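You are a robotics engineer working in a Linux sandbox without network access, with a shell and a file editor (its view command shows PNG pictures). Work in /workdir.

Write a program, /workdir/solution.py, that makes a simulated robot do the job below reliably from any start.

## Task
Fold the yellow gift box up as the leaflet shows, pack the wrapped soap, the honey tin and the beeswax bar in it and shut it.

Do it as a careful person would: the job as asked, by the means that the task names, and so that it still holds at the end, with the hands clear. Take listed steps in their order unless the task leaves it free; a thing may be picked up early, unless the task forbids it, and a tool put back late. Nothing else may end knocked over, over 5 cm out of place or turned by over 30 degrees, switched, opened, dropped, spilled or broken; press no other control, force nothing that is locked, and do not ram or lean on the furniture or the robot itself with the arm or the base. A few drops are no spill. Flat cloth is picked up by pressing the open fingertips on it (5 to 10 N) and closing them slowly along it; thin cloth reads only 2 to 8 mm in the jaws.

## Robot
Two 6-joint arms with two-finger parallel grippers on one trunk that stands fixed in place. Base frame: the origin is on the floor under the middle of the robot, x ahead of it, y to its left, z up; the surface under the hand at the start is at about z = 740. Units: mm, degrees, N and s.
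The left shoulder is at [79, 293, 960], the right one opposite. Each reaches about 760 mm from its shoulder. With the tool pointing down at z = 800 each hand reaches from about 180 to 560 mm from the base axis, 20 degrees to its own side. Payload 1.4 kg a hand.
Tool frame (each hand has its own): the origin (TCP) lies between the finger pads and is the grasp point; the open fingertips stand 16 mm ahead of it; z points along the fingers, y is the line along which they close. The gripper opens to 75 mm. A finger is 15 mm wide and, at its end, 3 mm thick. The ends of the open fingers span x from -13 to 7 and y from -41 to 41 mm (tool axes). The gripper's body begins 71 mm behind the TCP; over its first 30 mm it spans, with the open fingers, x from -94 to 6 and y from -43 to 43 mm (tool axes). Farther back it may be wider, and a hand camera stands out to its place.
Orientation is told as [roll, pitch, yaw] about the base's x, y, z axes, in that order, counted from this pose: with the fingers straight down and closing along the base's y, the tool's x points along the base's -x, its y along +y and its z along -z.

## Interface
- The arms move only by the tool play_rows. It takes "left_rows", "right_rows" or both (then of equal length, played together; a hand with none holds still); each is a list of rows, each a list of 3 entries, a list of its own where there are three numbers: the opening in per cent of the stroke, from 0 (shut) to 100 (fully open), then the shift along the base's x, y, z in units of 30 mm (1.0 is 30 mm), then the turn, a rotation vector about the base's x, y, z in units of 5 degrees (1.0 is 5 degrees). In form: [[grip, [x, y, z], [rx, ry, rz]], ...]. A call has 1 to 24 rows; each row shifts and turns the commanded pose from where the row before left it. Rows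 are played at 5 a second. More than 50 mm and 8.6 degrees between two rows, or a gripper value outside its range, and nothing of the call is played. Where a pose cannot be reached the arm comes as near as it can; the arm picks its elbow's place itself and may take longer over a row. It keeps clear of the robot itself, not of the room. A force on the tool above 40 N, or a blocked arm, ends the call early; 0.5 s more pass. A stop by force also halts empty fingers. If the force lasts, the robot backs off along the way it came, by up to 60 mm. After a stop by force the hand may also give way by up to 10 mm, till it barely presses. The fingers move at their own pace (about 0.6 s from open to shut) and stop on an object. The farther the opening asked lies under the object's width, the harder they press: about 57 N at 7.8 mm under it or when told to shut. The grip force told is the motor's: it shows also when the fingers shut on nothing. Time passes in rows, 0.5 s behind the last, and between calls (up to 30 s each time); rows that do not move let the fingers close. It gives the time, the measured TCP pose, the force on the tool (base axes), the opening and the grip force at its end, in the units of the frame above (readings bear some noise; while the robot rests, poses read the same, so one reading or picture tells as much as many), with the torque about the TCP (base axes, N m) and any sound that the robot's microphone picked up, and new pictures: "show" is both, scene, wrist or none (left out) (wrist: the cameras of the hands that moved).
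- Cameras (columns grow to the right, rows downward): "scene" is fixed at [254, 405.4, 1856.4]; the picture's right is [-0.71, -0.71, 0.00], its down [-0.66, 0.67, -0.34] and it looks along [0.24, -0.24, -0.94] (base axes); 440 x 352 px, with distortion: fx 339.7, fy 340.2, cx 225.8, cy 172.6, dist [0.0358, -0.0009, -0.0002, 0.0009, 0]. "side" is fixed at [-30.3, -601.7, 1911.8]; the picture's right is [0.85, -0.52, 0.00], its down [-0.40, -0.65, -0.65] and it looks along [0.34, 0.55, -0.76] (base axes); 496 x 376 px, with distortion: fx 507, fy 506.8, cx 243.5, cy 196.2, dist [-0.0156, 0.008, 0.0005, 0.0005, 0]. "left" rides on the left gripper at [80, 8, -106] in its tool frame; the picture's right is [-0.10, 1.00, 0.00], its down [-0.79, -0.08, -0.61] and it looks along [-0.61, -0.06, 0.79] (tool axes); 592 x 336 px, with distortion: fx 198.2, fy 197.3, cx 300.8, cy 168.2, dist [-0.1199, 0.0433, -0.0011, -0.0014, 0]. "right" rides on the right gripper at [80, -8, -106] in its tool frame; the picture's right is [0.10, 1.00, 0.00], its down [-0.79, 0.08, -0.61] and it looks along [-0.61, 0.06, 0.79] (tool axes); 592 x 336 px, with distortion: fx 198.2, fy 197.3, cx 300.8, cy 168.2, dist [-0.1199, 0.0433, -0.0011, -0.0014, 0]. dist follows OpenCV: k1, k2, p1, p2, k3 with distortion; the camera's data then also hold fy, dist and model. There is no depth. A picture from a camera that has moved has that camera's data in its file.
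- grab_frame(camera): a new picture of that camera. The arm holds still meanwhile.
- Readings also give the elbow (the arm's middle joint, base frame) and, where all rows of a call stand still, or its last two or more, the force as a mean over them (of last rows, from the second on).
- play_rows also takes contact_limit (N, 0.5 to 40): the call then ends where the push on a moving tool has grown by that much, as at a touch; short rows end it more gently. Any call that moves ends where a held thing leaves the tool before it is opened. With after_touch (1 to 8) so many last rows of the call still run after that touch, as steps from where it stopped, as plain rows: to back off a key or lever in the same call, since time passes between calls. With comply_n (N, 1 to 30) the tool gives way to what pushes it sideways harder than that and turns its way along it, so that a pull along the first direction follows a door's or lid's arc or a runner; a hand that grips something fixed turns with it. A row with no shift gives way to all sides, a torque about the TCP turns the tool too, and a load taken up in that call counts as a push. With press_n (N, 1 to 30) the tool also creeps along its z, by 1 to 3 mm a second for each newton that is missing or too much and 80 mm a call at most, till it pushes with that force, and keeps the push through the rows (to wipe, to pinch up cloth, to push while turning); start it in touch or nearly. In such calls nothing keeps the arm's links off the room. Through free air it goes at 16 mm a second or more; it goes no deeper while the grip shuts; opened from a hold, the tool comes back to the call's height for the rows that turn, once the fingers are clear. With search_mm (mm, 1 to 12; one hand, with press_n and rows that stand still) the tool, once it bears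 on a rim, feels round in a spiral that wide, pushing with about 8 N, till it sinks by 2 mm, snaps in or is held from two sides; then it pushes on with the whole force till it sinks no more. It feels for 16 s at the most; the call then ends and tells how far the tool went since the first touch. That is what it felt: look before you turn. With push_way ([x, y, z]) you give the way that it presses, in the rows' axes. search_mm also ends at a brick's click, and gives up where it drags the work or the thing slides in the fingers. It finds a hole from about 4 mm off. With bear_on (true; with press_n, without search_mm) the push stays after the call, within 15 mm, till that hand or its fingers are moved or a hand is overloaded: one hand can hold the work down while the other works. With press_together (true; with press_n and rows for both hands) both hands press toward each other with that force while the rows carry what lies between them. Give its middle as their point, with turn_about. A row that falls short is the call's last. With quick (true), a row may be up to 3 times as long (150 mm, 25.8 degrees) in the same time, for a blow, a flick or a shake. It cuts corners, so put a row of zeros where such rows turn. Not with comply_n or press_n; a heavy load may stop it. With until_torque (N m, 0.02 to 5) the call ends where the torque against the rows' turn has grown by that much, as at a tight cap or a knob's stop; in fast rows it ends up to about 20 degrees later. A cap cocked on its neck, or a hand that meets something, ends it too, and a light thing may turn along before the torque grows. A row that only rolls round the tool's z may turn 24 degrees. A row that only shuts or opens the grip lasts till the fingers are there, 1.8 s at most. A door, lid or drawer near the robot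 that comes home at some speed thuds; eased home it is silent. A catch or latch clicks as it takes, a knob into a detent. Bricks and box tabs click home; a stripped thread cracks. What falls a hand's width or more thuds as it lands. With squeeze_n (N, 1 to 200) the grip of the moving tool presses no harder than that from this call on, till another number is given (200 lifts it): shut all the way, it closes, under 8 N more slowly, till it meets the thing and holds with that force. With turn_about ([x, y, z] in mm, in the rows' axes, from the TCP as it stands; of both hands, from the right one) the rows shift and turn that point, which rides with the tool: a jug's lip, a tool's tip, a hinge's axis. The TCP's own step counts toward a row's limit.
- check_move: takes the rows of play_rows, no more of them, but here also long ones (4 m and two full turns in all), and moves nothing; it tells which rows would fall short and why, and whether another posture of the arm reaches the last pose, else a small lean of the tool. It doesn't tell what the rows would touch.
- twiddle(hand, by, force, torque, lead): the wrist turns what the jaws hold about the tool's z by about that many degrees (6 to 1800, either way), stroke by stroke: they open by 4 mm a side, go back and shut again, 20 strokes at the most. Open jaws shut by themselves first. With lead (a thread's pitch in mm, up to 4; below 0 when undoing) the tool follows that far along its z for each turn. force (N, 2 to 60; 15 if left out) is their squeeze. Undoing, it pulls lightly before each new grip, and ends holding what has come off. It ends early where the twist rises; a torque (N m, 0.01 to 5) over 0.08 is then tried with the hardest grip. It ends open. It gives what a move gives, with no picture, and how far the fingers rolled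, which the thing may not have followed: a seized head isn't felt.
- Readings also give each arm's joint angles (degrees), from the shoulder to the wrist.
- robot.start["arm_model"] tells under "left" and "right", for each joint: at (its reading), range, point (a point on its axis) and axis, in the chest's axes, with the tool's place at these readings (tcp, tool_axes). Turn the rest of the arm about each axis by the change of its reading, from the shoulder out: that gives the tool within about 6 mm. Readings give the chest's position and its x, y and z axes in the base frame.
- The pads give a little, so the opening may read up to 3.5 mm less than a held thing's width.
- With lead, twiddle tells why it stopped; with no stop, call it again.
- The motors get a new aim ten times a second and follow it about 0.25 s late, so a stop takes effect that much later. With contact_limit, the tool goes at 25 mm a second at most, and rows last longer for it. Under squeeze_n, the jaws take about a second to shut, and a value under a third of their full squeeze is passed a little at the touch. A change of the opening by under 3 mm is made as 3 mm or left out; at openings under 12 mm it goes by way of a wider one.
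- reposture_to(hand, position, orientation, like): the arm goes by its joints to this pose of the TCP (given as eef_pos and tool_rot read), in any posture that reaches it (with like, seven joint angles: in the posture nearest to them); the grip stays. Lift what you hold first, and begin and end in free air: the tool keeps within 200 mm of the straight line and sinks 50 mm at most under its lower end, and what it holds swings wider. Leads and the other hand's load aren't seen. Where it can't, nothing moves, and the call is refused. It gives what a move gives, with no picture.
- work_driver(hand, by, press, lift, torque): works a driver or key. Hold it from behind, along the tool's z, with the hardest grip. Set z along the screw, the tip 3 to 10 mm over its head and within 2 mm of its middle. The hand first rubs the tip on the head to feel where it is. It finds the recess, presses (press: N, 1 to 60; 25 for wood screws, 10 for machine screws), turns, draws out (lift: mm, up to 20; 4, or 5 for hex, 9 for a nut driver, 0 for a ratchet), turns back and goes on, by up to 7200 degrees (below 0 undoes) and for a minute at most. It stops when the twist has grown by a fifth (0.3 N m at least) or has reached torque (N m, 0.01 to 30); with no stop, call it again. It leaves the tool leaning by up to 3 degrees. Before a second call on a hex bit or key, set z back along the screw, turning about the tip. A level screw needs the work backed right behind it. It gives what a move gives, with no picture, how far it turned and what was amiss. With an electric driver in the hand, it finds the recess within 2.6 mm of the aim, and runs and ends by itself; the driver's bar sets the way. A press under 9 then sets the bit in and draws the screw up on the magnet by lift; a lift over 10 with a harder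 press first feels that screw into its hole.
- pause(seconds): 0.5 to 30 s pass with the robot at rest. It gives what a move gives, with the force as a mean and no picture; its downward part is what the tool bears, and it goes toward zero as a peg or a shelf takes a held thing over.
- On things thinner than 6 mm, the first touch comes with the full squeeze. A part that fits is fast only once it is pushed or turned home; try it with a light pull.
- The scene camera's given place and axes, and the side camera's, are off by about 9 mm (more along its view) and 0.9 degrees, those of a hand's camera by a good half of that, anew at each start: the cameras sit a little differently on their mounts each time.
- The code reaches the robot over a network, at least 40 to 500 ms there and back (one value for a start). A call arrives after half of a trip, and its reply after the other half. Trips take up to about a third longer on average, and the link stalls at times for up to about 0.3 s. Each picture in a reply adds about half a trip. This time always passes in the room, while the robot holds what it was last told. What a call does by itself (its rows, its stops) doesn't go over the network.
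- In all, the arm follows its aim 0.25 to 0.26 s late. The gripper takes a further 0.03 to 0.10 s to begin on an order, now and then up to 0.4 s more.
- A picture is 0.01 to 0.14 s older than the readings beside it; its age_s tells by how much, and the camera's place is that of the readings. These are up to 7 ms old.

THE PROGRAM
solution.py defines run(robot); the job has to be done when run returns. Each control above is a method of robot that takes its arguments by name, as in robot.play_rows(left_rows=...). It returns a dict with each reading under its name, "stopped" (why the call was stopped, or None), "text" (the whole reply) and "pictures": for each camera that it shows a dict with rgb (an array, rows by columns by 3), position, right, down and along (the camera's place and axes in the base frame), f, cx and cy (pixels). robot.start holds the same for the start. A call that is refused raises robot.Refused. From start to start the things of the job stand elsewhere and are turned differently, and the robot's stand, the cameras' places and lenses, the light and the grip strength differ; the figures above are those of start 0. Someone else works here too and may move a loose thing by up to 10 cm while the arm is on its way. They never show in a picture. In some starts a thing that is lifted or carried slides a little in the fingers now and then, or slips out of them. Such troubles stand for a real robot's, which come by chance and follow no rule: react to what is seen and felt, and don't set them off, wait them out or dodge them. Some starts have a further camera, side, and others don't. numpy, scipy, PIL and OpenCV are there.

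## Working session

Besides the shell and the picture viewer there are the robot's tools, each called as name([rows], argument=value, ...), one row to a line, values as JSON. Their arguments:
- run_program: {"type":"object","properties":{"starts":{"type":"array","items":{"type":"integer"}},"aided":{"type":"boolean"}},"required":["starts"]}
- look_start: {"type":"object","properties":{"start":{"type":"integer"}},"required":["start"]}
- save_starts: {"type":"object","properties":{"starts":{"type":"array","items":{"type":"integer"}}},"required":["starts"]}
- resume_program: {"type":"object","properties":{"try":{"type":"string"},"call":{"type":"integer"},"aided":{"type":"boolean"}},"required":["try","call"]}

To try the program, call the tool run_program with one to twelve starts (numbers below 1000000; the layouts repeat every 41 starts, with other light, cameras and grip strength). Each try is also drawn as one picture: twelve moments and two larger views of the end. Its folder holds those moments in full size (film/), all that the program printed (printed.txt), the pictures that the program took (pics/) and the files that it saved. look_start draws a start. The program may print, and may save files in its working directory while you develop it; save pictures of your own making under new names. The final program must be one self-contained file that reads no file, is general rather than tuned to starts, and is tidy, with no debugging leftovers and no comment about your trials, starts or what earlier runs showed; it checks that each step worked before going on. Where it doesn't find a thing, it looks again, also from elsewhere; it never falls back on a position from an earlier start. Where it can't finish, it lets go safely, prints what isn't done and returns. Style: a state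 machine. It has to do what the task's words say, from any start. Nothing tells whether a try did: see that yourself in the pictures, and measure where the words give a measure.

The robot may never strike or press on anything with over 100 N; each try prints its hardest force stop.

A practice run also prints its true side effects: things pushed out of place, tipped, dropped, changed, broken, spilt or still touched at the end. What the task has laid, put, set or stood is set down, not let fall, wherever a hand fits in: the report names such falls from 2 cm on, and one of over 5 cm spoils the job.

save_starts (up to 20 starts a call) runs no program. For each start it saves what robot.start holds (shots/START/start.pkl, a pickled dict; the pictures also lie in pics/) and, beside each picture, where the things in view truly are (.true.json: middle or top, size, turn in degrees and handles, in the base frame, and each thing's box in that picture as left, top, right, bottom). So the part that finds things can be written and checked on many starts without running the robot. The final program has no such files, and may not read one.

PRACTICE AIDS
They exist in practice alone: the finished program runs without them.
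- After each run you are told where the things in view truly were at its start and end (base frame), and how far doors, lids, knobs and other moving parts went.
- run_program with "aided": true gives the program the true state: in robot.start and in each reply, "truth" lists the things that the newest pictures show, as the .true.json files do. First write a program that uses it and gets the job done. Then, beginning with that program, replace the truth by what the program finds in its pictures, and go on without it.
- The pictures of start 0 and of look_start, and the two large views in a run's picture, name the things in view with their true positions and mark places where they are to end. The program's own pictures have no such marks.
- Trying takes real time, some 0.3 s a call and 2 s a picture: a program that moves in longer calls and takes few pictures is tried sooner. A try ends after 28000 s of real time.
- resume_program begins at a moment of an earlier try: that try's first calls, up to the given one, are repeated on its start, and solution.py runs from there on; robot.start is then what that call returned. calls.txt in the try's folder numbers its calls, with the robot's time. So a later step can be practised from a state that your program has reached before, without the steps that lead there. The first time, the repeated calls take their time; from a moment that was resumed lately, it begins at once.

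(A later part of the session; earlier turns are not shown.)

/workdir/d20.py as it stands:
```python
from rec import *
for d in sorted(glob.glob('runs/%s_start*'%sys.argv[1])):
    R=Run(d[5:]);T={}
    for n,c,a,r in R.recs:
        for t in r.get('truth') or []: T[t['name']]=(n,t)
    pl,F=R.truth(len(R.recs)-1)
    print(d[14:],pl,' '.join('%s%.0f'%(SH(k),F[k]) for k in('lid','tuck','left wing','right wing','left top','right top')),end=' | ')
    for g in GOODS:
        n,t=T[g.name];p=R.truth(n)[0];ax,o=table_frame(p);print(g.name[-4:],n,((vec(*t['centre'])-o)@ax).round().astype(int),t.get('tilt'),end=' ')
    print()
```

```bash
cd /workdir; python3 d20.py 065; cat runs/065_start62/log.txt | tail -60
```

```text
45 [558. 127.  49.] Lid91 Tk88 Lw95 Rw96 Lt81 Rt81 | soap 445 [  1 -19  11] 0  bar 392 [ 1 36 11] 0  tin 445 [  0 -16  29] 0 
47 [463.  29.  38.] Lid91 Tk88 Lw98 Rw95 Lt82 Rt82 | soap 473 [  3 -17  11] 0  bar 473 [ 1 36 11] 0  tin 475 [  2 -15  29] 0 
50 [540. 159.  48.] Lid91 Tk88 Lw95 Rw94 Lt83 Rt78 | soap 480 [  2 -20  11] 0  bar 478 [ 5 32 11] 0  tin 480 [  4 -18  29] 0 
62 [460.  81.  11.] Lid-5 Tk-0 Lw1 Rw4 Lt83 Rt80 | soap 418 [ 155 -223   32] 96  bar 418 [ 5 27 11] 0  tin 418 [  46 -288   17] 0 
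65 [543. 128.  49.] Lid91 Tk88 Lw96 Rw92 Lt82 Rt81 | soap 483 [ -1 -23  11] 0  bar 481 [ 5 29 11] 0  tin 483 [ -1 -17  29] 0 
68 [500.  84.  49.] Lid91 Tk88 Lw95 Rw94 Lt83 Rt81 | soap 504 [  0 -20  11] 0  bar 502 [11 36 11] 0  tin 504 [  2 -15  29] 0 
72 [537. 105.  49.] Lid91 Tk88 Lw95 Rw94 Lt82 Rt81 | soap 431 [ -2 -23  11] 0  bar 429 [ 1 31 11] 0  tin 431 [ -1 -19  29] 0 
73 [523.  84.  47.] Lid91 Tk88 Lw95 Rw93 Lt82 Rt80 | soap 436 [  4 -20  11] 0  bar 434 [ 4 32 11] 0  tin 436 [  2 -16  29] 0 
74 [500. 170.  59.] Lid91 Tk88 Lw95 Rw94 Lt81 Rt82 | soap 503 [ -1 -20  11] 0  bar 501 [ 1 35 11] 0  tin 503 [  7 -16  29] 0 
75 [520. 134.  49.] Lid91 Tk88 Lw94 Rw95 Lt84 Rt84 | soap 452 [ -2 -19  11] 0  bar 450 [ 7 34 11] 0  tin 452 [ -3 -16  29] 0 
76 [538. 129.  49.] Lid91 Tk88 Lw96 Rw96 Lt82 Rt81 | soap 439 [ 10 -19  11] 0  bar 439 [ 4 32 11] 0  tin 441 [  5 -14  29] 0 
77 [566. 126.  49.] Lid91 Tk88 Lw95 Rw95 Lt85 Rt78 | soap 466 [ -1 -17  11] 0  bar 464 [ 3 36 11] 0  tin 466 [  0 -14  29] 0 
200 302.8   begin left crease_flap []
203 305.8   look [1] dplace [4.6 0.  0.4] Rfe 75/80 Rbe 80/72
216 325.6   look [1] dplace [ 3.5  0.1 -0.2] Rfe 75/80 Lfe 75/82 Rbe 82/72 Lo 35/34
216 325.6 ROLL_WALL -1 at [462. 181.  10.] {'r': 'front'} | true Rfe80 F89 Ro26 Lfe82 Rbe72 Lo34 B54 Lbe71 Lid-5 Rw4
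216 325.6   begin left hold_back_ear []
219 329.2   look [1] dplace [ 3.6  0.  -0.2] Rfe 75/80 Lfe 75/82 Rbe 82/72
222 333.9   begin right roll_wall []
227 340.9   look [-1] dplace [ 4.2  1.7 -0.2] Rfe 75/80 Lfe 75/81 Rbe 81/72
239 367.9 ROLL_WALL 1 at [462. 183.  10.] {'r': 'wall'} | true Rfe90 F88 Ro90 Rt81 Ri100 Lfe80 Rbe90 Lo32 B89 Lbe82 Lid-5 Rw4
240 369.0   begin left roll_wall []
243 371.9   look [1] dplace [ 4.6 -1.4  0.8] Lbe 89/82
254 396.7 PACK beeswax bar at [463. 182.  10.] {'l': 'latch'} | true Rfe90 F89 Ro90 Rt80 Ri99 Lfe90 Rbe90 Lo90 B89 Lt84 Lbe90 Li97 Lid-5 Rw4
254 396.7   begin left grip_wall [52]
259 401.3   look [1] dplace [ 3.7  1.6 -0.9] 
261 405.1   carry left wall [[461.0, 131.0, 10.0], [460.0, 80.0, 10.0]]
267 415.1   goods ['right'] [(' bar', array([ 693., -178.,  116.]), array([ 4. , -0.5, -0. ]))]
267 415.1   pick beeswax bar right [ 693.  -177.5  326. ] ((52, 0),) true [[689.0, -177.0, 756.0], -64.0]
269 418.0   goods ['right'] []
277 435.9 PACK beeswax bar at [460.  80.  10.]  | true Rfe90 F89 Ro90 Rt80 Ri99 Lfe90 Rbe90 Lo90 B89 Lt83 Lbe90 Li97 Lid-5 Rw4
279 439.1   goods ['right'] [(' bar', array([ 539., -138.,   92.]), array([ 1.7, -1. ,  2.9]))]
279 439.1   pick beeswax bar right [ 538.7 -138.    91.9] ((30, 0),) true [[537.0, -137.0, 753.0], 89.0]
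281 442.4   goods ['right'] [(' bar', array([ 542., -139.,   88.]), array([ 4.8, -1.9, -0.6]))]
291 457.0   look [-1] dplace [ 5.4  0.6 -0.6] 
294 462.6 PACK wrapped soap at [463.  81.  10.]  | true Rfe90 F89 Ro90 Rt80 Ri99 Lfe90 Rbe90 Lo90 B89 Lt83 Lbe90 Li97 Lid-5 Rw4
296 466.3   goods ['right'] [('soap', array([ 774., -143.,  109.]), array([ 2.9,  1.6, -0.3]))]
299 504.6 PACK wrapped soap at [463.  81.  10.]  | true Rfe90 F89 Ro90 Rt80 Ri99 Lfe90 Rbe90 Lo90 B89 Lt83 Lbe90 Li97 Lid-5 Rw4
301 508.2   goods ['right'] [('soap', array([ 759., -142.,  109.]), array([7.1, 1.9, 1.4]))]
303 509.4   goods ['right'] [('soap', array([ 757., -144.,  109.]), array([4.9, 0.2, 1.4]))]
306 539.3 PACK wrapped soap at [463.  81.  10.]  | true Rfe90 F89 Ro90 Rt80 Ri99 Lfe90 Rbe90 Lo90 B89 Lt83 Lbe90 Li97 Lid-5 Rw4
308 542.8   goods ['right'] [('soap', array([ 742., -133.,  107.]), array([ 8.1,  3.3, -0.1]))]
310 544.5   goods ['right'] [('soap', array([ 740., -135.,  107.]), array([6. , 0.9, 0. ]))]
314 583.8 PACK wrapped soap at [463.  81.  10.]  | true Rfe90 F89 Ro90 Rt80 Ri99 Lfe90 Rbe90 Lo90 B89 Lt83 Lbe90 Li97 Lid-5 Rw4
316 587.5   goods ['right'] [('soap', array([ 718., -122.,  105.]), array([6.7, 3.3, 1.1]))]
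318 589.0   goods ['right'] [('soap', array([ 717., -124.,  103.]), array([ 5.5,  1.4, -0.7]))]
323 619.5 PACK wrapped soap at [463.  81.  10.]  | true Rfe90 F89 Ro90 Rt80 Ri99 Lfe90 Rbe90 Lo90 B89 Lt83 Lbe90 Li97 Lid-5 Rw4
325 621.2   goods ['right'] []
329 625.9   goods ['scene', 'side'] [('soap', array([ 707., -117.,  100.]), array([ 5.1,  0.3, -1.3])), (' tin', array([ 564., -192.,  157.]), array([ 3.7,  1.5, 41.5]))]
331 630.3   goods ['right'] [('soap', array([ 706., -113.,  101.]), array([ 4.1,  3.6, -0.3]))]
334 666.1 PACK wrapped soap at [463.  81.  10.]  | true Rfe90 F89 Ro90 Rt80 Ri99 Lfe90 Rbe90 Lo90 B89 Lt83 Lbe90 Li97 Lid-5 Rw4
336 668.4   goods ['right'] []
340 672.5   goods ['scene', 'side'] [(' tin', array([ 564., -192.,  157.]), array([ 3.7,  1.5, 41.5]))]
344 675.8   goods ['right', 'scene', 'side'] [(' tin', array([ 564., -192.,  157.]), array([ 3.7,  1.5, 41.5]))]
348 678.8   goods ['right', 'scene', 'side'] [(' tin', array([ 563., -194.,  173.]), array([ 3.4, -0.7, 57.8]))]
352 682.5   goods ['right', 'scene', 'side'] [(' tin', array([ 564., -192.,  157.]), array([ 3.7,  1.5, 42. ]))]
356 685.4   goods ['right', 'scene', 'side'] [(' tin', array([ 564., -192.,  157.]), array([ 3.7,  1.5, 41.5]))]
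360 689.3   goods ['right', 'scene', 'side'] [('soap', array([ 585., -212.,  149.]), array([-69.6,  75.8,  64.2])), (' tin', array([ 565., -190.,   67.]), array([  4.6,   3.5, -48.5]))]
364 694.7 TROUBLE the wrapped soap is not to be seen ['pack']
372 702.5   look [1, -1] dplace [6.6 0.9 0.3] Lw 3/1 Lid -3/-5 Rw 6/4 Tk -0/-0
372 702.5 PACK wrapped soap at [467.  82.  11.]  | true Rfe90 F89 Ro90 Rt80 Ri99 Lfe90 Rbe90 Lo90 B89 Lt83 Lbe90 Li97 Lid-5 Rw4
374 708.2   goods ['right'] []
378 712.4   goods ['scene', 'side'] [(' tin', array([ 564., -196.,  124.]), array([ 3.9, -2.9,  9. ]))]
382 715.9   goods ['right', 'scene', 'side'] [(' tin', array([ 563., -191.,  157.]), array([ 3.4,  1.6, 41.5]))]
386 718.6   goods ['right', 'scene', 'side'] [(' tin', array([ 563., -193.,   34.]), array([  3.2,  -0.4, -81. ]))]
390 722.5   goods ['right', 'scene', 'side'] [(' tin', array([ 563., -191.,  157.]), array([ 3.4,  1.5, 42. ]))]
394 725.5   goods ['right', 'scene', 'side'] [(' tin', array([ 563., -191.,  157.]), array([ 3.4,  1.5, 42. ]))]
398 729.2   goods ['right', 'scene', 'side'] [(' tin', array([ 563., -191.,  157.]), array([ 3.4,  1.6, 41.5]))]
402 734.7 TROUBLE the wrapped soap is not to be seen ['pack']
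410 742.5   look [1, -1] dplace [6.3 0.8 0.4] Lw 2/1 Lid -3/-5 Rw 6/4 Tk 0/-0
410 742.5 PACK wrapped soap at [466.  82.  11.]  | true Rfe90 F89 Ro90 Rt80 Ri99 Lfe90 Rbe90 Lo90 B89 Lt83 Lbe90 Li97 Lid-5 Rw4
418 748.4   look [1, -1] dplace [6.1 0.7 0.4] Lw 3/1 Lid -4/-5 Rw 7/4 Tk 1/-0
```

```bash
cd /workdir
wc -l src/*; cat src/e_job.py
```

```text
   346 src/a_geom.py
   476 src/b_vision.py
   422 src/c_motion.py
   337 src/d_ops.py
   927 src/e_job.py
  2508 total


# -------------------------------------------------------------------------- the state machine

class State(enum.Enum):
    SURVEY = "finding the blank"
    CALIBRATE = "measuring the arms against the blank"
    CREASE_FRONT = "creasing the front wall"
    RAISE_FRONT = "raising the front wall"
    RAISE_BACK = "raising the back wall"
    FOLD_EARS = "folding the ears in"
    CREASE_FLAP = "bending a side flap up"
    ROLL_WALL = "rolling a side wall in"
    PACK = "packing"
    CREASE_TUCK = "folding the tuck flap"
    FOLD_WING = "folding a wing"
    SHUT_LID = "shutting the lid"
    PRESS_LID = "pressing the lid home"
    FINISH = "taking the hands away"
    DONE = "done"


GRIPS = {"flat": (grip_flat, [(0,), (-45,), (45,)]),
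         "front": (grip_front, [(45, 0, -1), (50, -30, 1)]),
         "wall": (grip_wall, [(52,)])}
PARKED = {LEFT: vec(45, -10, 100, 80, 0, 0), RIGHT: vec(-25, -10, 100, 80, 0, 0)}
LATCHED = {"outer": 90, "top": 81, "inner": 99, "front ear": 89.5, "back ear": 89.5}
CURLED = {"outer": 48, "top": 56, "inner": 49, "front ear": 85, "back ear": 85}
CLAMP_HEIGHTS = (17, 28, 14, 28, 20)
PACKING_ORDER, PACK_HEIGHT = (WAX, SOAP, TIN), 115
LOOKOUTS = [(480, -280), (620, -130), (440, -20), (340, -200), (600, -420)]
CREASE_PEAKS = (52, 43, 34)
PUSHING_YAWS = (70, -100, 90, -120)
MOST_TRIES = 5
AMPLE = 12


def slants_for(angle):
    """The slants at which the fingers get under a front wall that stands so far up."""
    return (25, 16, 7)[:1 + (angle > 13) + (angle > 19)]


def bends_back(fold):
    """Whether anything but the table keeps a fold from going below zero."""
    return fold.endswith(("ear", "wing", "lid", "tuck"))


class Job:
    def __init__(self, robot):
        self.belief = Belief()
        self.rig, self.planner = Rig(robot, self.belief), Planner(self.belief)
        self.first_views = [View(name, picture, robot.start) for name, picture in robot.start["pictures"].items()]
        self.views = []
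        self.holds = {LEFT: None, RIGHT: None}      # the kind of hold that each hand has on the box
        self.engaged = set()                        # the hands that are not in free air
        self.load = None                            # the carrying hand, and how to put its good back
        self.spots = {}                             # where each good was last seen
        self.board = None
        self.pushes, self.last_way = 0, None        # how often the front wall has been pushed over, and how
        self.slid = False                           # whether the blank gave way to the last of these pushes
        self.flat_ears = {name for name in FOLDS if name.endswith("ear")}
        self.surveyed = self.creased = self.finished = False
        self.calibrated, self.rolled, self.latched, self.packed = set(), set(), set(), set()
        self.tries = collections.Counter()

    # ------------------------------------------------------------------------- transitions

    def run(self):
        state, subject = self.next_state()
        while state is not State.DONE:
            self.tries[state, subject] += 1
            if self.tries[state, subject] > MOST_TRIES:
                return self.give_up(state, subject)
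            try:
                getattr(self, state.name.lower())(*[subject] * (subject is not None))
            except Shifted:
                self.tries[state, subject] -= 0.5
            except Trouble as trouble:
                print(f"Trouble in {state.value}: {trouble}")
                self.recover()
            state, subject = self.next_state()
        print("The box is folded, packed and shut.")

    def next_state(self):
        """The first step that the box, as last seen, still needs."""
        folds = self.belief.folds
        if not self.surveyed:
            return State.SURVEY, None
        for side in set(HAND) - self.calibrated:
            return State.CALIBRATE, side
        if folds["back"] < 40:
            if folds["front"] < 4 or not self.creased:
                return State.CREASE_FRONT, None
            doubtful = self.slid or folds["front"] < 86
            if folds["front"] < 78 or (doubtful and self.pushes < 2):
                return State.RAISE_FRONT, None
            return State.RAISE_BACK, None
        loose = [side for side in (RIGHT, LEFT) if side not in self.latched]
        for side in loose:
            if side not in self.rolled and self.open_ears(side):
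                return State.FOLD_EARS, side
            if side not in self.rolled and folds[SIDE[side] + "outer"] < 17:
                return State.CREASE_FLAP, side
        for side in loose:
            return State.ROLL_WALL, side
        for good in PACKING_ORDER:
            if good not in self.packed:
                return State.PACK, good
        if folds["lid"] < 55:
            if folds["tuck"] < 62:
                return State.CREASE_TUCK, None
            for side in (RIGHT, LEFT):
                if folds[SIDE[side] + "wing"] < 82:
                    return State.FOLD_WING, side
            return State.SHUT_LID, None
        if folds["lid"] < 86:
            return State.PRESS_LID, None
        return (State.DONE if self.finished else State.FINISH), None

    def open_ears(self, side):
        return [wall for wall in ("front", "back") if self.belief.folds[f"{SIDE[side]}{wall} ear"] < 52]

    def recover(self):
        """Lets go of everything, takes the hands away and measures the whole box again."""
        for step in (self.put_back, self.back_out, self.park, self.look_again):
            try:
                step()
            except (Trouble, Shifted) as trouble:
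                print(f"Trouble in recovering: {trouble}")

    def give_up(self, state, subject):
        self.recover()
        subject = f" ({HAND.get(subject) or subject.name})" if subject else ""
        unpacked = ", ".join(good.name for good in GOODS if good not in self.packed) or "none"
        print(f"Not done: {state.value}{subject} keeps failing. Side walls latched: {len(self.latched)} of 2. "
              f"Goods not packed: {unpacked}. Lid at {self.belief.folds['lid']:.0f} of 90 degrees.")

    # ---------------------------------------------------------------------------- looking

    def look(self, sides=(), check=()):
        """Measures the box, above all the folds to check. Raises Shifted if it has been moved."""
        names = self.rig.fixed_cameras[:2 if check else 1] + [HAND[side] for side in sides]
        self.views = [self.rig.view(name) for name in names]
        belief, before = self.belief, self.belief.place
        mean, cov = belief.mean.copy(), belief.cov.copy()
        for turn, distance in ((0, 0), (24, 100), (60, 260)):
            if distance:
                belief.locate(self.views[0], turn, distance)
                belief.fit(self.views)
            for name in check:
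                belief.sweep(self.views, name, np.arange(-42 if bends_back(name) else 0, 125, 6), 300)
            if belief.fit(self.views):
                break
            belief.mean, belief.cov = mean.copy(), cov.copy()
        else:
            belief.loosen("place", (10, 10, 4))
            raise Trouble("the box does not look as expected")
        if not check and norm((belief.place - before) * (1, 1, 3)) > 22:
            raise Shifted("the box has been moved")

    def expect(self, sigma=6, **angles):
        """Notes what a step should have made of the folds, and that it may have moved the box."""
        for name in self.free_folds():
            self.belief.loosen(name, 3.5 if abs(self.belief[name][0]) > 10 else 1)
        for name, angle in angles.items():
            self.belief.reset(name, angle, sigma)
        self.belief.loosen("place", (3, 3, 1.5))

    def free_folds(self):
        fast = {SIDE[side] + name for side in self.latched for name in LATCHED}
        fast |= {SIDE[side] + name for side in self.rolled for name in CURLED if name != "outer"}
        fast |= {"front", "back"} if self.latched else set()
        fast |= {prefix + "wing" for prefix in SIDE.values() if self.belief[prefix + "wing"][0] > 82}
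        return [name for name in FOLDS if name not in fast | self.flat_ears and "top" not in name]

    def look_again(self):
        if not self.surveyed or len(self.calibrated) < 2:
            return
        self.belief.loosen("place", (10, 10, 5))
        self.look([LEFT, RIGHT], self.free_folds())

    def note_goods(self, views, goods=GOODS):
        """Notes where these views show the goods that lie outside the box."""
        card = placed(self.belief.place, np.vstack(panel_points(self.belief.folds, "cloud")))
        found = {}
        for good in goods:
            spots = [(misfit + bool(view.side), place) for view in views
                     for misfit, place in spot_good(good, view, self.belief.camera(view), TABLE + BOARD_SIZE[2])
                     if self.planner.clearance(placed(place, Z[None]), skip=("board", *GOODS)) > 25
                     and norm(card[card[:, 2] < TABLE + 30, :2] - place[:2]).min() > 15
                     and all(norm(place[:2] - other[:2]) > 30 for other in found.values())]
            if spots:
                found[good] = min(spots, key=lambda spot: spot[0])[1]
        for good, place in found.items():
            self.note_spot(good, place)
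        return found

    def note_spot(self, good, place):
        self.spots[good] = place
        self.planner.set_solid(good, block(place, good.length, good.width, BOARD_SIZE[2] + good.height))

    def forget(self, good):
        del self.planner.solids[good]
        return self.spots.pop(good)

    def note_room(self, views):
        """Notes the leaflet, the goods, their board, and how near the table surely reaches."""
        for view in views:
            corners = None if view.side else spot_leaflet(view, self.belief.camera(view))
            if corners is not None:
                self.planner.set_solid("leaflet", corners)
                break
        self.note_goods(views)
        known = [np.vstack(self.belief.rims())]
        self.board = spot_board(views[0], self.belief.camera(views[0]), list(self.spots.values()))
        if self.board is not None:
            known.append(block(self.board, *BOARD_SIZE))
            self.planner.set_solid("board", known[-1])
        self.planner.table_edge = np.vstack(known)[:, 0].min() - 20

    # ----------------------------------------------------------------------------- moving

    def follow(self, side, path, place=None):
        self.rig.follow({side: path}, self.belief.place if place is None else place)

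    def arm_spheres(self, side, q=None):
        q = self.rig.joints(side) if q is None else q
        return self.belief.true_posture(side, q).spheres(self.rig.arms[side].gap)

    def travel(self, side, q, gap=None):
        arm = self.rig.arms[side]
        gap = arm.gap if gap is None else gap
        load = 45 if self.load else 0
        width = self.rig.gap(side) if self.load else (gap + arm.gap) / 2
        self.rig.swing(side, self.planner.route(side, arm.aim, q, width, self.arm_spheres(-side), load), gap)

    def make_way(self, side, obstacles):
        """Draws a free arm back until it is well clear of these sets of spheres."""
        for share in (0, 0.35, 0.7, 1):
            q = self.rig.arms[side].aim
            q = q + share * (PARKED[side] - q)
            if self.holds[side] or min(apart(self.arm_spheres(side, q), s) for s in obstacles) > 55:
                break
        if share:
            self.travel(side, q)

    def go_to(self, side, path, place):
        """Brings a hand to the beginning of a path and the other one out of the way."""
        self.let_go(side)
        self.make_way(-side, [self.planner.spheres(side, move, place) for move in path])
        self.travel(side, joints_at(self.belief, side, path[0], place), path[0].gap)

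    def begin(self, side, operation, *arguments):
        """Goes to where an operation begins, looks from there and returns its path as then seen."""
        self.go_to(side, sided(operation, side, self.belief.folds, *arguments), self.belief.place)
        self.look([side])
        self.engaged.add(side)
        return sided(operation, side, self.belief.folds, *arguments)

    def end(self, side, *also, **angles):
        """After an operation: measures the folds that it should have made or may have changed."""
        self.engaged.discard(side)
        self.expect(**angles)
        self.look([side], [*angles, *also])

    def hold(self, side, kind, operation, *arguments):
        path = self.begin(side, operation, *arguments)
        self.follow(side, path.stage("start"))
        self.holds[side] = kind
        self.belief.loosen("place", (1.5, 1.5, 0.7))
        return path

    def held(self, side):
        return self.rig.goal(side, self.belief.place)

    def let_go(self, side):
        if self.holds[side]:
            self.holds[side] = None
            self.follow(side, release(self.held(side)))
            self.engaged.discard(side)
            self.belief.loosen("place", (2, 2, 1))

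    def park(self):
        for side in sorted(HAND, key=lambda side: -self.rig.readings[HAND[side] + "_eef_pos"][2]):
            self.let_go(side)
            self.travel(side, PARKED[side])

    def back_out(self):
        """Withdraws the hands from wherever a step has left them, one that holds the box last."""
        for side in sorted(self.engaged, key=lambda side: bool(self.holds[side])):
            try:
                self.withdraw(side)
            except Trouble as trouble:
                print(f"Trouble in withdrawing: {trouble}")
                self.rig.swing(side, [lifted(self.rig.joints(side), 70)], self.rig.arms[side].gap)
            self.holds[side] = None
            self.engaged.discard(side)
        for side in HAND:
            self.rig.resync(side)

    def withdraw(self, side):
        gap = self.rig.gap(side)
        pinching = self.rig.arms[side].gap < gap - 0.8 or self.holds[side] in ("front", "wall", "ear")
        self.rig.swing(side, [self.rig.joints(side)], min(gap + 24 * pinching, STROKE))
        start = self.rig.arms[side].goal.then(squeeze=FULL_SQUEEZE)
        ends = [start.then(start.point - length * start.axes[:, 2] + rise * Z)
                for length, rise in ((100, 10), (60, 50), (20, 80))]
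        end = max(ends, key=lambda move: min(self.planner.leeway(side, move, ON_TABLE), 3))
        self.follow(side, [start, end], ON_TABLE)

    def put_back(self):
        load, self.load = self.load, None
        if load and self.rig.gap(load[0]) > 10:
            side, path, place = load
            if side in self.engaged:
                start = self.rig.measured(side)
                self.follow(side, [start.then(vec(*start.point[:2], PACK_HEIGHT))], ON_TABLE)
            self.travel(side, joints_at(self.belief, side, path[0], place))
< truncated lines 325-646 >
... self.follow(side, path.stage("hold"))
        self.holds[side] = "wall" if first else "latch"
        self.belief.loosen("lid", 4)
        self.let_go(-side)

    def latch(self, side, path):
        """Rolls the wall in and works on it until its tab is heard to click into the floor."""
        clicks, holding = self.rig.clicks, self.held(-side)
        self.follow(side, path.stage("roll"))
        for height in CLAMP_HEIGHTS:
            path = sided(roll_wall, side, self.belief.folds, height)
            for stage in ("clamp", "stroke", "harder"):
                try:
                    self.follow(side, path.stage(stage))
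                except CutShort:        # that also ends the other hand's push
                    self.follow(-side, [holding])
                if self.rig.clicks > clicks:
                    return True
                if self.rig.gap(side) > 12:     # the tab has jammed on its way to the slot
                    break
        return False

    def facing(self, spot):
        """A frame at this spot whose x points away from the right shoulder."""
        return vec(*spot[:2], atan2(*(spot[:2] - shoulder_of(RIGHT)[:2])[::-1]))

    def look_down_on(self, spot):
        """A picture of a spot on the table, taken by the right hand from as near as it gets."""
        frame = self.facing(spot)
        paths = [Path.start((-back, 0, height), leaning(0, lean), STROKE) for back, height, lean in
                 ((-20, 110, 15), (20, 110, 30), (-60, 150, -10), (70, 125, 38), (150, 140, 40), (30, 220, 25))]
        card = placed(self.belief.place, np.vstack(panel_points(self.belief.folds, "cloud")))

        def room(path):
            spheres = self.planner.spheres(RIGHT, path[0], frame)
            return min(self.planner.leeway(RIGHT, path[0], frame), apart(spheres, (card, np.zeros(len(card)))) - 15,
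                       self.planner.clearance(*spheres) - 15, 6)

        self.go_to(RIGHT, max(paths, key=room), frame)
        return self.rig.view("right")

    def find_good(self, good):
        """Looks for a good until it has been seen twice at one spot, if possible from close by."""
        missed = None
        for lookout in [None, *LOOKOUTS]:
            for _ in range(3):
                if good in self.spots:
                    view, missed = self.look_down_on(self.spots[good]), self.forget(good)
                    if good in self.note_goods([view], [good]) and norm((self.spots[good] - missed)[:2]) < 40:
                        return True
            if lookout is None:
                self.park()
            views = [self.look_down_on(vec(*lookout))] if lookout else []
            found = self.note_goods(views + [self.rig.view(name) for name in self.rig.fixed_cameras])
            if good in found and missed is not None and good.shift(found[good], missed) < 10:
                return True
        return False

    def support_at(self, place):
        if self.board is None:
            return BOARD_SIZE[2]
        on_board = (np.abs((vec(*place[:2], 0) - vec(*self.board[:2], 0)) @ rot(self.board[2] * Z)) < BOARD_SIZE / 2)
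        return BOARD_SIZE[2] * on_board.all()

    def room_for(self, side, move, frames, good):
        """How clear a hand on a good stays of the box and of the other things."""
        card = placed(self.belief.place, np.vstack(panel_points(self.belief.folds, "cloud")))
        centres, radii = self.planner.spheres(side, move, frames)
        radii = np.where(radii < 20, np.maximum(radii - 13, 4), radii)      # the fingers are flatter than their spheres
        return np.minimum(apart((centres, radii), (card, np.full(len(card), 6))),
                          self.planner.clearance(centres, radii, skip=("board", good)))

    def best_pick(self, good, place, sides, grasps, skews):
        """Hand, frame and grasp of the most comfortable grip on a good, or None."""
        turns = [(turn, 0) for turn in range(0, 360, 15)] if good.round else itertools.product((0, 180), skews)
        turns, skews = np.array(list(turns)).T
        frames, best = place + np.outer(turns + skews, Z), (2, None)
        for side, (lean, offset) in itertools.product(sides, grasps):
            if good.round and offset:
                continue
            path = pick_good(good, self.support_at(place), (lean, offset))
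            liking = 16 - np.abs(skews) / 4 + offset / 6 - abs(lean) / 20 - 2 * (side == LEFT)
            score = np.min([liking, self.room_for(side, path[2], frames, good),
                            *(self.planner.leeway(side, move, frames) for move in path)], 0)
            if score.max() > best[0]:
                best = score.max(), (side, frames[score.argmax()], (lean, offset))
        return best[1]

    def fetching_pick(self, good, place):
        most = 35 if good is WAX else 20
        return self.best_pick(good, place, HAND, FETCHING_GRASPS, np.arange(-most, most + 1, 5))

    def places_clear_of_goods(self):
        """The places at which the box leaves the right hand room to take the goods."""
        card, (axes, origins) = cKDTree(np.vstack(panel_points(self.belief.folds, "cloud"))), table_frame(PLACES)
        free = np.ones(len(PLACES), bool)
        for good, spot in self.spots.items():
            pick = self.best_pick(good, spot, [RIGHT], [PACKING_GRASP], (0,))
            if pick:
                centres, radii = self.planner.spheres(RIGHT, pick_good(good, 0, PACKING_GRASP)[2], pick[1])
                distances = card.query((centres - origins[:, None]) @ axes, distance_upper_bound=70)[0]
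                free &= (distances - radii).min(-1) > 15
        return PLACES[free]

    def pack(self, good):
        tasks = [Task(RIGHT, set_good(g, vec(*g.berth), PACKING_GRASP, PACK_HEIGHT)) for g in GOODS]
        if self.planner.comfort_here(tasks) < 6:
            self.station(sorted(HAND, key=lambda side: not self.holds[side]), "wall", lambda holder, grip: tasks,
                         liked=[self.places_clear_of_goods()])
        for side in HAND:
            self.let_go(side)
        if not self.find_good(good):
            if self.seen_inside(good):
                return self.packed.add(good)
            raise Trouble(f"the {good.name} is not to be seen")
        direct = self.best_pick(good, self.spots[good], [RIGHT], [PACKING_GRASP], (-10, 0, 10))
        if not direct:
            return self.fetch(good)
        self.pick(good, *direct)
        self.put(RIGHT, set_good(good, vec(*good.berth), PACKING_GRASP, PACK_HEIGHT), None)
        self.packed.add(good)

    def fetch(self, good):
        """Brings a good that is hard to get at to where the right hand can take it well."""
        pick = self.fetching_pick(good, self.spots[good])
        if pick:
            self.pick(good, *pick)
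            self.shuttle(good, *pick)
        else:
            self.pull(good)
        raise Shifted(f"the {good.name} has been brought to a better spot")

    def pick(self, good, side, frame, grasp):
        support = self.support_at(frame)
        path = pick_good(good, support, grasp)
        self.go_to(side, path, frame)
        spot = self.spots[good]
        if good.shift(self.note_goods([self.rig.view(HAND[side])], [good]).get(good, spot), spot) > 11:
            raise Shifted(f"the {good.name} has been moved")
        self.forget(good)
        self.engaged.add(side)
        self.follow(side, path, frame)
        self.load = side, set_good(good, support * Z, grasp, 85), frame
        self.engaged.discard(side)

    def put(self, side, path, place):
        """Sets the carried good down along a path in the frame at this place, or in the box."""
        self.go_to(side, path, self.belief.place if place is None else place)
        if place is None:
            self.look([side])
        self.engaged.add(side)
        self.follow(side, path.stage("start"), place)
        self.load = None
        self.follow(side, path.stage("leave"), place)
        self.engaged.discard(side)

    def shuttle(self, good, side, frame, grasp):
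        """Sets the carried good down on a free spot of the board or of the table."""
        middle = frame if self.board is None else self.board
        spots = [*placed(middle, np.outer(range(-100, 101, 25), Y))[:, :2],
                 *itertools.product(range(340, 541, 50), range(-440, -39, 50))]
        places = np.array([(*spot, yaw) for spot in spots for yaw in range(-90, 91, 30)])
        card = cKDTree(np.vstack(self.belief.rims()))

        def comfort(place):
            support = self.support_at(place)
            body = np.vstack([block(place, good.length + 10, good.width + wider, 20) for wider in (50, -good.width)])
            free = min(self.planner.clearance(body, skip=("board",) * bool(support)), card.query(body)[0].min() - 30)
            if free < 0 or body[:, 0].min() < self.planner.table_edge + 20:
                return -np.inf
            moves = [(side, move) for move in set_good(good, support * Z, grasp, 85)[:3:2]]
            moves += [(RIGHT, move) for move in pick_good(good, support, PACKING_GRASP)[:3:2]]
            room = min(18, *(self.planner.leeway(s, move, place) for s, move in moves))
            if room > 3:
                room = min(room, *(self.room_for(s, move, place, good) for s, move in moves[1::2]))
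            return room - norm(place - frame) / 100

        place = max(places, key=comfort)
        if comfort(place) < 0:
            raise Trouble(f"there is no free spot for the {good.name}")
        self.put(side, set_good(good, self.support_at(place) * Z, grasp, 85), place)
        self.note_spot(good, place)

    def pulling_shift(self, good):
        """The least shift of a good that lets a grasp get at it, or else one that brings it nearer."""
        place, card = self.spots[good], cKDTree(np.vstack(self.belief.rims()))
        toward_arm = -rot(self.facing(place)[2] * Z) @ X

        def room(shift):
            body = np.vstack([block(place + shift, share * good.length, good.width, 20) for share in (0, 0.5, 1)])
            return min(self.planner.clearance(body, skip=("board", good)), card.query(body)[0].min() - 20, 30)

        def cost(shift):
            return norm(shift) - shift @ toward_arm / 2 - 5 * self.support_at(place + shift)

        least, ways = min(room(0 * X) - 1, 5), [rot(turn * Z) @ toward_arm for turn in range(0, 360, 20)]
        shifts = [shift for way in ways for shift in itertools.takewhile(
            lambda shift: room(shift) > least, np.outer(range(15, 106, 15), way)) if norm(shift) > 20]
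        for shift in sorted(shifts, key=cost):
            if room(shift) > 26 and self.fetching_pick(good, place + shift * (1 - 12 / norm(shift))):
                return shift
        return max(shifts, key=lambda shift: shift @ toward_arm + 3 * room(shift), default=20 * toward_arm)

    def pull(self, good):
        """Slides a good that no grasp gets at: it lies too far off, or too close to another thing."""
        place, frame, shift = self.spots[good], self.facing(self.spots[good]), self.pulling_shift(good)
        paths = [pull_good(good, self.support_at(place), lean, spin, shift @ rot(frame[2] * Z))
                 for lean, spin in ((20, 0), (45, 0), (55, 90), (62, 90), (68, 90))]
        path = max(paths, key=lambda path: min(5, *(self.planner.leeway(RIGHT, move, frame) for move in path)))
        self.go_to(RIGHT, path, frame)
        self.engaged.add(RIGHT)
        self.follow(RIGHT, path, frame)
        self.engaged.discard(RIGHT)
        self.note_spot(good, place + shift)

    def seen_inside(self, good):
        path = set_good(good, vec(0, 0, CARD), PACKING_GRASP, PACK_HEIGHT + 30)
        self.go_to(RIGHT, [path[0].then(gap=STROKE)], self.belief.place)
        views = [self.rig.view(name) for name in (*self.rig.fixed_cameras, "right")]
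        return any(norm(place[:2] - self.belief.place[:2]) < 70 for view in views for height in (CARD, 20)
                   for _, place in spot_good(good, view, self.belief.camera(view), TABLE + height))

    def lid_station(self, holders, operations):
        """A holder brings the box to where the other hand can do the first of these, or all of them."""
        folds = self.belief.folds
        later = {**folds, "tuck": max(folds["tuck"], 78), "lid": -15}
        for count in range(len(operations), 0, -1):
            def tasks(holder, grip):
                return [Task(-holder, sided(operation, -holder, later if k else folds), grip)
                        for k, operation in enumerate(operations[:count])]
            try:
                holder = self.station(holders, "wall", tasks, [{"lid": -50}] * (crease_tuck in operations))
            except Trouble:
                if count == 1 or self.engaged - {side for side in HAND if self.holds[side]}:
                    raise
            else:
                self.bear_down(holder, 6)
                return -holder

    def crease_tuck(self):
        side = self.lid_station([LEFT], [crease_tuck, fold_wing])
        self.follow(side, self.begin(side, crease_tuck))
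        self.end(side, lid=-16, tuck=80)

    def fold_wing(self, side):
        last = self.belief.folds[SIDE[-side] + "wing"] >= 82
        self.lid_station([-side], [fold_wing, shut_lid] if last else [fold_wing])
        self.follow(side, self.begin(side, fold_wing))
        self.belief.loosen("lid", 4)
        self.end(side, **{SIDE[side] + "wing": 95})

    def shut_lid(self):
        side = self.lid_station(sorted(HAND, key=lambda side: not self.holds[side]), [shut_lid])
        path = self.begin(side, shut_lid)
        self.follow(side, path.stage("start"))
        self.holds[-side] = None
        way_out = release(self.held(-side), 100)
        self.follow(-side, way_out.to(way_out[-1].point + vec(0, -side * 70, 40)))
        self.engaged.discard(-side)
        for move in path.stage("shut"):
            try:
                self.follow(side, [move])
            except Slipped:     # the front wall takes the tuck off the finger
                self.follow(side, [move])
        self.expect(2, tuck=92, **{SIDE[s] + "wing": 92 for s in HAND})
        self.belief.loosen("place", (8, 8, 4))
        self.end(side, lid=90)

    def press_lid(self):
        def room(way):
            path = sided(press_lid, way[0], self.belief.folds, *way[1:])
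            return min(AMPLE, *(self.planner.leeway(way[0], move, self.belief.place) for move in path),
                       *(self.planner.clearance(*self.planner.spheres(way[0], move, self.belief.place))
                         for move in path))

        side, *way = max(((side, heading, lean) for lean in (20, 35, 50) for heading in (0, -45, 45, -90)
                          for side in HAND), key=room)
        self.follow(side, self.begin(side, press_lid, *way))
        self.end(side, lid=90)

    def finish(self):
        self.park()
        self.look(check=["lid"])
        self.finished = self.belief.folds["lid"] >= 86


def run(robot):
    Job(robot).run()
```

```bash
cd /workdir; ls runs/065_start62 runs/065_start62/film; ls runs/065_start62/pics | wc -l; grep -n "^def \|^class \|^    def " src/d_ops.py
```

```text
runs/065_start62:
calls.txt
film
film.png
log.txt
pics
printed.txt
record.pkl
solution.py
trace.txt

runs/065_start62/film:
00_0s.png
01_53s.png
02_155s.png
03_230s.png
04_303s.png
05_392s.png
06_612s.png
07_679s.png
08_695s.png
09_716s.png
10_729s.png
11_749s.png
326
12:def mirrored_folds(folds, side):
20:def sided(operation, side, folds, *arguments):
24:def pinch_pose(folds, panel, x, y, heading, camera):
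31:def pinch(point, axes, gap, distance, squeeze, expect):
36:def press(folds, x, y, axes, force, gap=0):
48:def rest_after(peak):
53:def grip_flat(folds, yaw):
57:def grip_front(folds, y, heading, camera):
61:def grip_wall(folds, lean):
67:def release(goal, distance=85):
75:def crease_front(folds, peak, anchor, y, force=20):
91:def raise_front(folds, slant, yaw, y):
93:    def behind(angle):
98:    def push(angle):
115:def tilted(move, angle):
120:def fork(flat, bent, angle):
132:def raise_back(folds):
134:    def wing(back, bend):
151:def fold_ear(folds, wall):
156:    def axes(angle):
159:    def behind(angle, distance=7):
170:def crease_flap(folds):
172:    def flap(outer, top):
184:def hold_back_ear(folds):
186:    def ear(back, angle):
196:def roll_wall(folds, height=17):
201:    def axes(lean):
204:    def push(outer, top, lean):
228:def leave_wall(folds):
234:def crease_tuck(folds):
236:    def tuck(lid, angle):
247:def fold_wing(folds):
249:    def at(y, inward):
260:def shut_lid(folds):
264:    def astride(lid, tuck):
291:def press_lid(folds, heading, lean):
293:    def on_lid(angle):
306:def good_pose(underside, grasp):
312:def pick_good(good, support, grasp):
321:def set_good(good, underside, grasp, height):
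332:def pull_good(good, support, lean, spin, shift):
```

```bash
cd /workdir; sed -n 298,340p src/d_ops.py; grep -n "FETCHING_GRASPS\|PACKING_GRASP =" src/*.py | head -4; cat src/c_motion.py | sed -n 1,200p
```

```text
    return path.to(on_lid(90) + 80 * Z)


# A grasp is the fingers' lean along a good's length, and their offset from its middle.
PACKING_GRASP = (30, 0)
FETCHING_GRASPS = [(lean, 0) for lean in (15, 0, -15, 30, -30, 40, 46, 52)] + [(46, -20), (52, -20)]


def good_pose(underside, grasp):
    """Point and axes of the fingertips on a good whose length lies along x."""
    lean, offset = grasp
    return underside + vec(14 * sin(lean) / cos(lean) + offset, 0, 3.5 + 7 * abs(sin(lean))), leaning(0, lean)


def pick_good(good, support, grasp):
    """In the good's frame: from above it, down to the grip and up again."""
    point, axes = good_pose(vec(-4, 0, support), grasp)
    holding = (good.width - 7, good.width + 4)
    path = Path.start(point + 60 * Z, axes, min(good.width + 32, STROKE)).to(point + 24 * Z, trim=1.5)
    path.to(point, within=9).to(gap=0, squeeze=28, expect=holding)
    return path.to(point + 70 * Z, expect=holding)


def set_good(good, underside, grasp, height):
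    """From this height down to where the good rests, and up again without it."""
    point, axes = good_pose(underside, grasp)
    above = vec(point[0] - 8, point[1], height)
    path = Path([Path.start(above, axes, 0)[0].then(squeeze=28)])
    path.to(point + 22 * Z, trim=1.5, expect=(good.width - 7, good.width + 4), within=8)
    path.to(point, force=-Z, stride=12, dwell=0.2, within=26)
    path.to(gap=good.width + 9, squeeze=FULL_SQUEEZE, stage="leave").to(point + 10 * Z, force=0 * Z)
    return path.to(above, stride=22)


def pull_good(good, support, lean, spin, shift):
    """In a frame that faces away from the arm: the shut fingers draw a good along by its top."""
    axes, top = leaning(0, lean) @ rot(spin * Z), vec(-lean / 7, 0, support + good.height + 3)
    path = Path.start(top + vec(-20, 0, 50), axes, 0).to(top + 10 * Z, trim=2).to(top, force=-4 * Z, dwell=0.4)
    path.to(top + shift, force=2 * shift / norm(shift) - 4 * Z, stride=10, dwell=0.4).to(force=0 * Z)
    return path.to(top + shift + 50 * Z, stride=22)
src/d_ops.py:302:PACKING_GRASP = (30, 0)
src/d_ops.py:303:FETCHING_GRASPS = [(lean, 0) for lean in (15, 0, -15, 30, -30, 40, 46, 52)] + [(46, -20), (52, -20)]
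src/e_job.py:730:        return self.best_pick(good, place, HAND, FETCHING_GRASPS, np.arange(-most, most + 1, 5))


# ------------------------------------------------------------------------------------- motion

FULL_SQUEEZE = 200
FLIP = vec(1, -1, 1)


@dataclass(frozen=True, eq=False)
class Move:
    """A goal for a hand: its `tip` at `point`, with these axes, pushing with `force`."""
    point: np.ndarray
    axes: np.ndarray
    gap: float
    force: np.ndarray
    tip: np.ndarray
    squeeze: float = FULL_SQUEEZE
    stride: float = 22      # mm a row
    stage: str = "start"    # the part of its path that the move belongs to
    trim: float = None      # the hand is corrected if it ends farther off than this
    relax: bool = False     # corrections made under load are dropped
    dwell: float = 0
    expect: tuple = None    # the range in which the opening has to end
    within: float = None    # how near the tip has to come

    def then(self, point=None, axes=None, **changes):
        once = dict(trim=None, relax=False, dwell=0, expect=None, within=None)
        return replace(self, point=self.point if point is None else np.asarray(point, float),
                       axes=self.axes if axes is None else axes, **{**once, **changes})

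    def moved(self, axes, shift):
        return replace(self, point=axes @ self.point + shift, axes=axes @ self.axes, force=axes @ self.force)

    def turned(self, vector, centre):
        turn = rot(vector)
        return self.then(turn @ (self.point - centre) + centre, turn @ self.axes)

    def mirrored(self):
        return replace(self, point=self.point * FLIP, axes=self.axes * np.outer(FLIP, FLIP),
                       force=self.force * FLIP, tip=self.tip * FLIP)


class Path(list):
    """Moves in a row; each takes from the one before what it does not change."""

    @classmethod
    def start(cls, point, axes, gap, tip=TIP):
        return cls([Move(np.asarray(point, float), axes, gap, 0 * Z, tip)])

    def to(self, point=None, axes=None, **changes):
        self.append(self[-1].then(point, axes, **changes))
        return self

    def back(self, distance):
        return self.to(self[-1].point - distance * self[-1].axes[:, 2])

    def stage(self, *names):
        return Path(move for move in self if move.stage in names)

    def on(self, side):
        """A path that was written for the left hand, for the hand of this side."""
        return self if side == LEFT else Path(move.mirrored() for move in self)


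def joints_at(belief, side, move, places):
    """The joint angles of a move at one or many places of its frame, with the force's share."""
    axes, origin = table_frame(places)
    point, tool = axes @ move.point + origin, axes @ move.axes
    q = belief.joints_for(side, point - tool @ move.tip, tool)
    if move.force.any():
        arm = Posture(side, q)
        give = np.degrees(arm.torques(point, axes @ move.force) / STIFFNESS)
        q = q + give * np.minimum(1, belief.most_give / norm(Posture(side, q + give).tcp - arm.tcp))[..., None]
    return q


ON_TABLE = vec(0, 0, 0)


class Arm:
    """What an arm has been told. Its goal is kept in the frame ON_TABLE."""

    def __init__(self, side, readings):
        self.side, self.name = side, HAND[side]
        self.gap, self.squeeze = min(readings[self.name + "_finger_gap"], STROKE), FULL_SQUEEZE
        self.goal = None
        self.restart(read_joints(readings, side))

    def restart(self, q):
        self.aim, self.sent, self.lead, self.trim = q, q, np.zeros(6), np.zeros(6)

    def command(self, aim):
        """The joint angles to send for an aim: friction is led by as much as it holds back."""
        self.lead = np.clip(self.lead + (aim - self.aim) / 0.2, -1, 1)
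        self.aim = aim
        return np.clip(aim + FRICTION * self.lead, LOWEST + 0.1, HIGHEST - 0.1)

    def shifts(self, postures):
        """Shift and turn of the tool from each posture to the next, from the last one sent."""
        tool = Posture(self.side, np.vstack([self.sent, postures]))
        turns = [rotvec(b @ a.T) for a, b in zip(tool.axes, tool.axes[1:])]
        return np.diff(tool.tcp, axis=0), np.array(turns)


class Rig:
    """Moves the arms. Forces are made by aiming beyond the contact as far as the joints yield."""

    def __init__(self, robot, belief):
        self.robot, self.belief, self.readings = robot, belief, robot.start
        self.arms = {side: Arm(side, robot.start) for side in HAND}
        self.fixed_cameras = [name for name in ("scene", "side") if name in robot.start["pictures"]]
        self.clicks = 0

    def call(self, control, **arguments):
        try:
            reply = getattr(self.robot, control)(**arguments)
        except self.robot.Refused as refusal:
            raise Trouble(f"{control} was refused: {refusal}") from None
        self.readings = {**self.readings, **reply}
        self.clicks += any("heard" in line and "click" in line for line in reply["text"].splitlines())
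        return reply

    def view(self, name):
        return View(name, self.call("grab_frame", camera=name)["pictures"][name], self.readings)

    def gap(self, side):
        return self.readings[HAND[side] + "_finger_gap"]

    def joints(self, side):
        return read_joints(self.readings, side)

    def measured(self, side, tip=TIP):
        """Where a hand really is, as a move in the frame ON_TABLE."""
        arm = self.belief.true_posture(side, self.joints(side))
        return Move(arm.tcp + arm.axes @ tip - TABLE * Z, arm.axes, self.arms[side].gap, 0 * Z, tip,
                    self.arms[side].squeeze)

    def goal(self, side, place):
        """A hand's present goal in the frame at this place."""
        axes, origin = table_frame(place)
        return self.arms[side].goal.then(stride=22).moved(axes.T, axes.T @ (TABLE * Z - origin))

    def play(self, tracks, **options):
        """Plays each hand's (joint angles, opening) pairs, split where one row would be too long."""
        arms = [self.arms[side] for side in tracks]
        postures = [np.array([arm.command(q) for q, _ in tracks[arm.side]]) for arm in arms]
        lengths = [np.maximum(norm(shifts) / 47, norm(turns) / 8.2)
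                   for shifts, turns in (arm.shifts(qs) for arm, qs in zip(arms, postures))]
        parts = np.floor(np.max(lengths, 0)).astype(int) + 1
        rows, sent = {}, {}
        for arm, qs in zip(arms, postures):
            before = np.vstack([arm.sent, qs[:-1]])
            sent[arm] = np.vstack([np.linspace(a, b, n + 1)[1:] for a, b, n in zip(before, qs, parts)])
            gaps = np.repeat([gap for _, gap in tracks[arm.side]], parts)
            rows[arm] = [[float(np.clip(100 * gap / STROKE, 0, 100)), (shift / 30).round(5).tolist(),
                          (turn / 5).round(5).tolist()] for gap, shift, turn in zip(gaps, *arm.shifts(sent[arm]))]
        for first in range(0, parts.sum(), 24):
            reply = self.call("play_rows", **{arm.name + "_rows": rows[arm][first:first + 24] for arm in arms},
                              **options)
            for arm in arms:
                arm.sent, arm.gap = sent[arm][:first + 24][-1], rows[arm][:first + 24][-1][0] * STROKE / 100
            if reply["stopped"]:
                self.cut_short(self.arms.values(), reply["stopped"])
            if "out of reach" in reply["text"]:
                self.cut_short(arms, "out of reach")

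    def cut_short(self, arms, reason):
        """The robot has dropped what it was told for these arms, and keeps them where they are."""
        for arm in arms:
            arm.restart(self.joints(arm.side))
            arm.goal = self.measured(arm.side)
        if "blocked" in reason:
            self.belief.most_give = max(self.belief.most_give - 9, 65)
        raise (Slipped if "held thing left" in reason else CutShort)(f"a move was cut short: {reason}")

    def between(self, arm, move, count):
        """The joint angles on a straight way from an arm's goal to the next."""
        old, track = arm.goal, []
        for share in np.arange(1, count + 1) / count:
            mixed = {key: getattr(old, key) * (1 - share) + getattr(move, key) * share
                     for key in ("point", "force", "tip")}
            q = joints_at(self.belief, arm.side, replace(move, axes=blend(old.axes, move.axes, share), **mixed),
                          ON_TABLE)
            if leeway(arm.side, q) < -3:
                raise Trouble(f"the {arm.name} hand cannot reach that far")
            track.append((q + arm.trim * (1 - share * move.relax), move.gap))
        arm.goal, arm.trim = move, arm.trim * (not move.relax)
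        return track

    def correct(self, arm):
        """Aims again for what the arm has fallen short of its goal."""
        for _ in range(1 if arm.goal.trim > 2 else 2):
            if norm(self.measured(arm.side, arm.goal.tip).point - arm.goal.point) < arm.goal.trim:
                return
            wanted = joints_at(self.belief, arm.side, arm.goal.then(force=0 * Z), ON_TABLE)
            arm.trim = arm.trim + np.clip(0.8 * (wanted - self.joints(arm.side)), -5, 5)
            self.play({arm.side: self.between(arm, replace(arm.goal, relax=False), 1)})

    def follow(self, paths, place):
        """Takes one hand, or both in step, along paths that are given in the frame at this place."""
```

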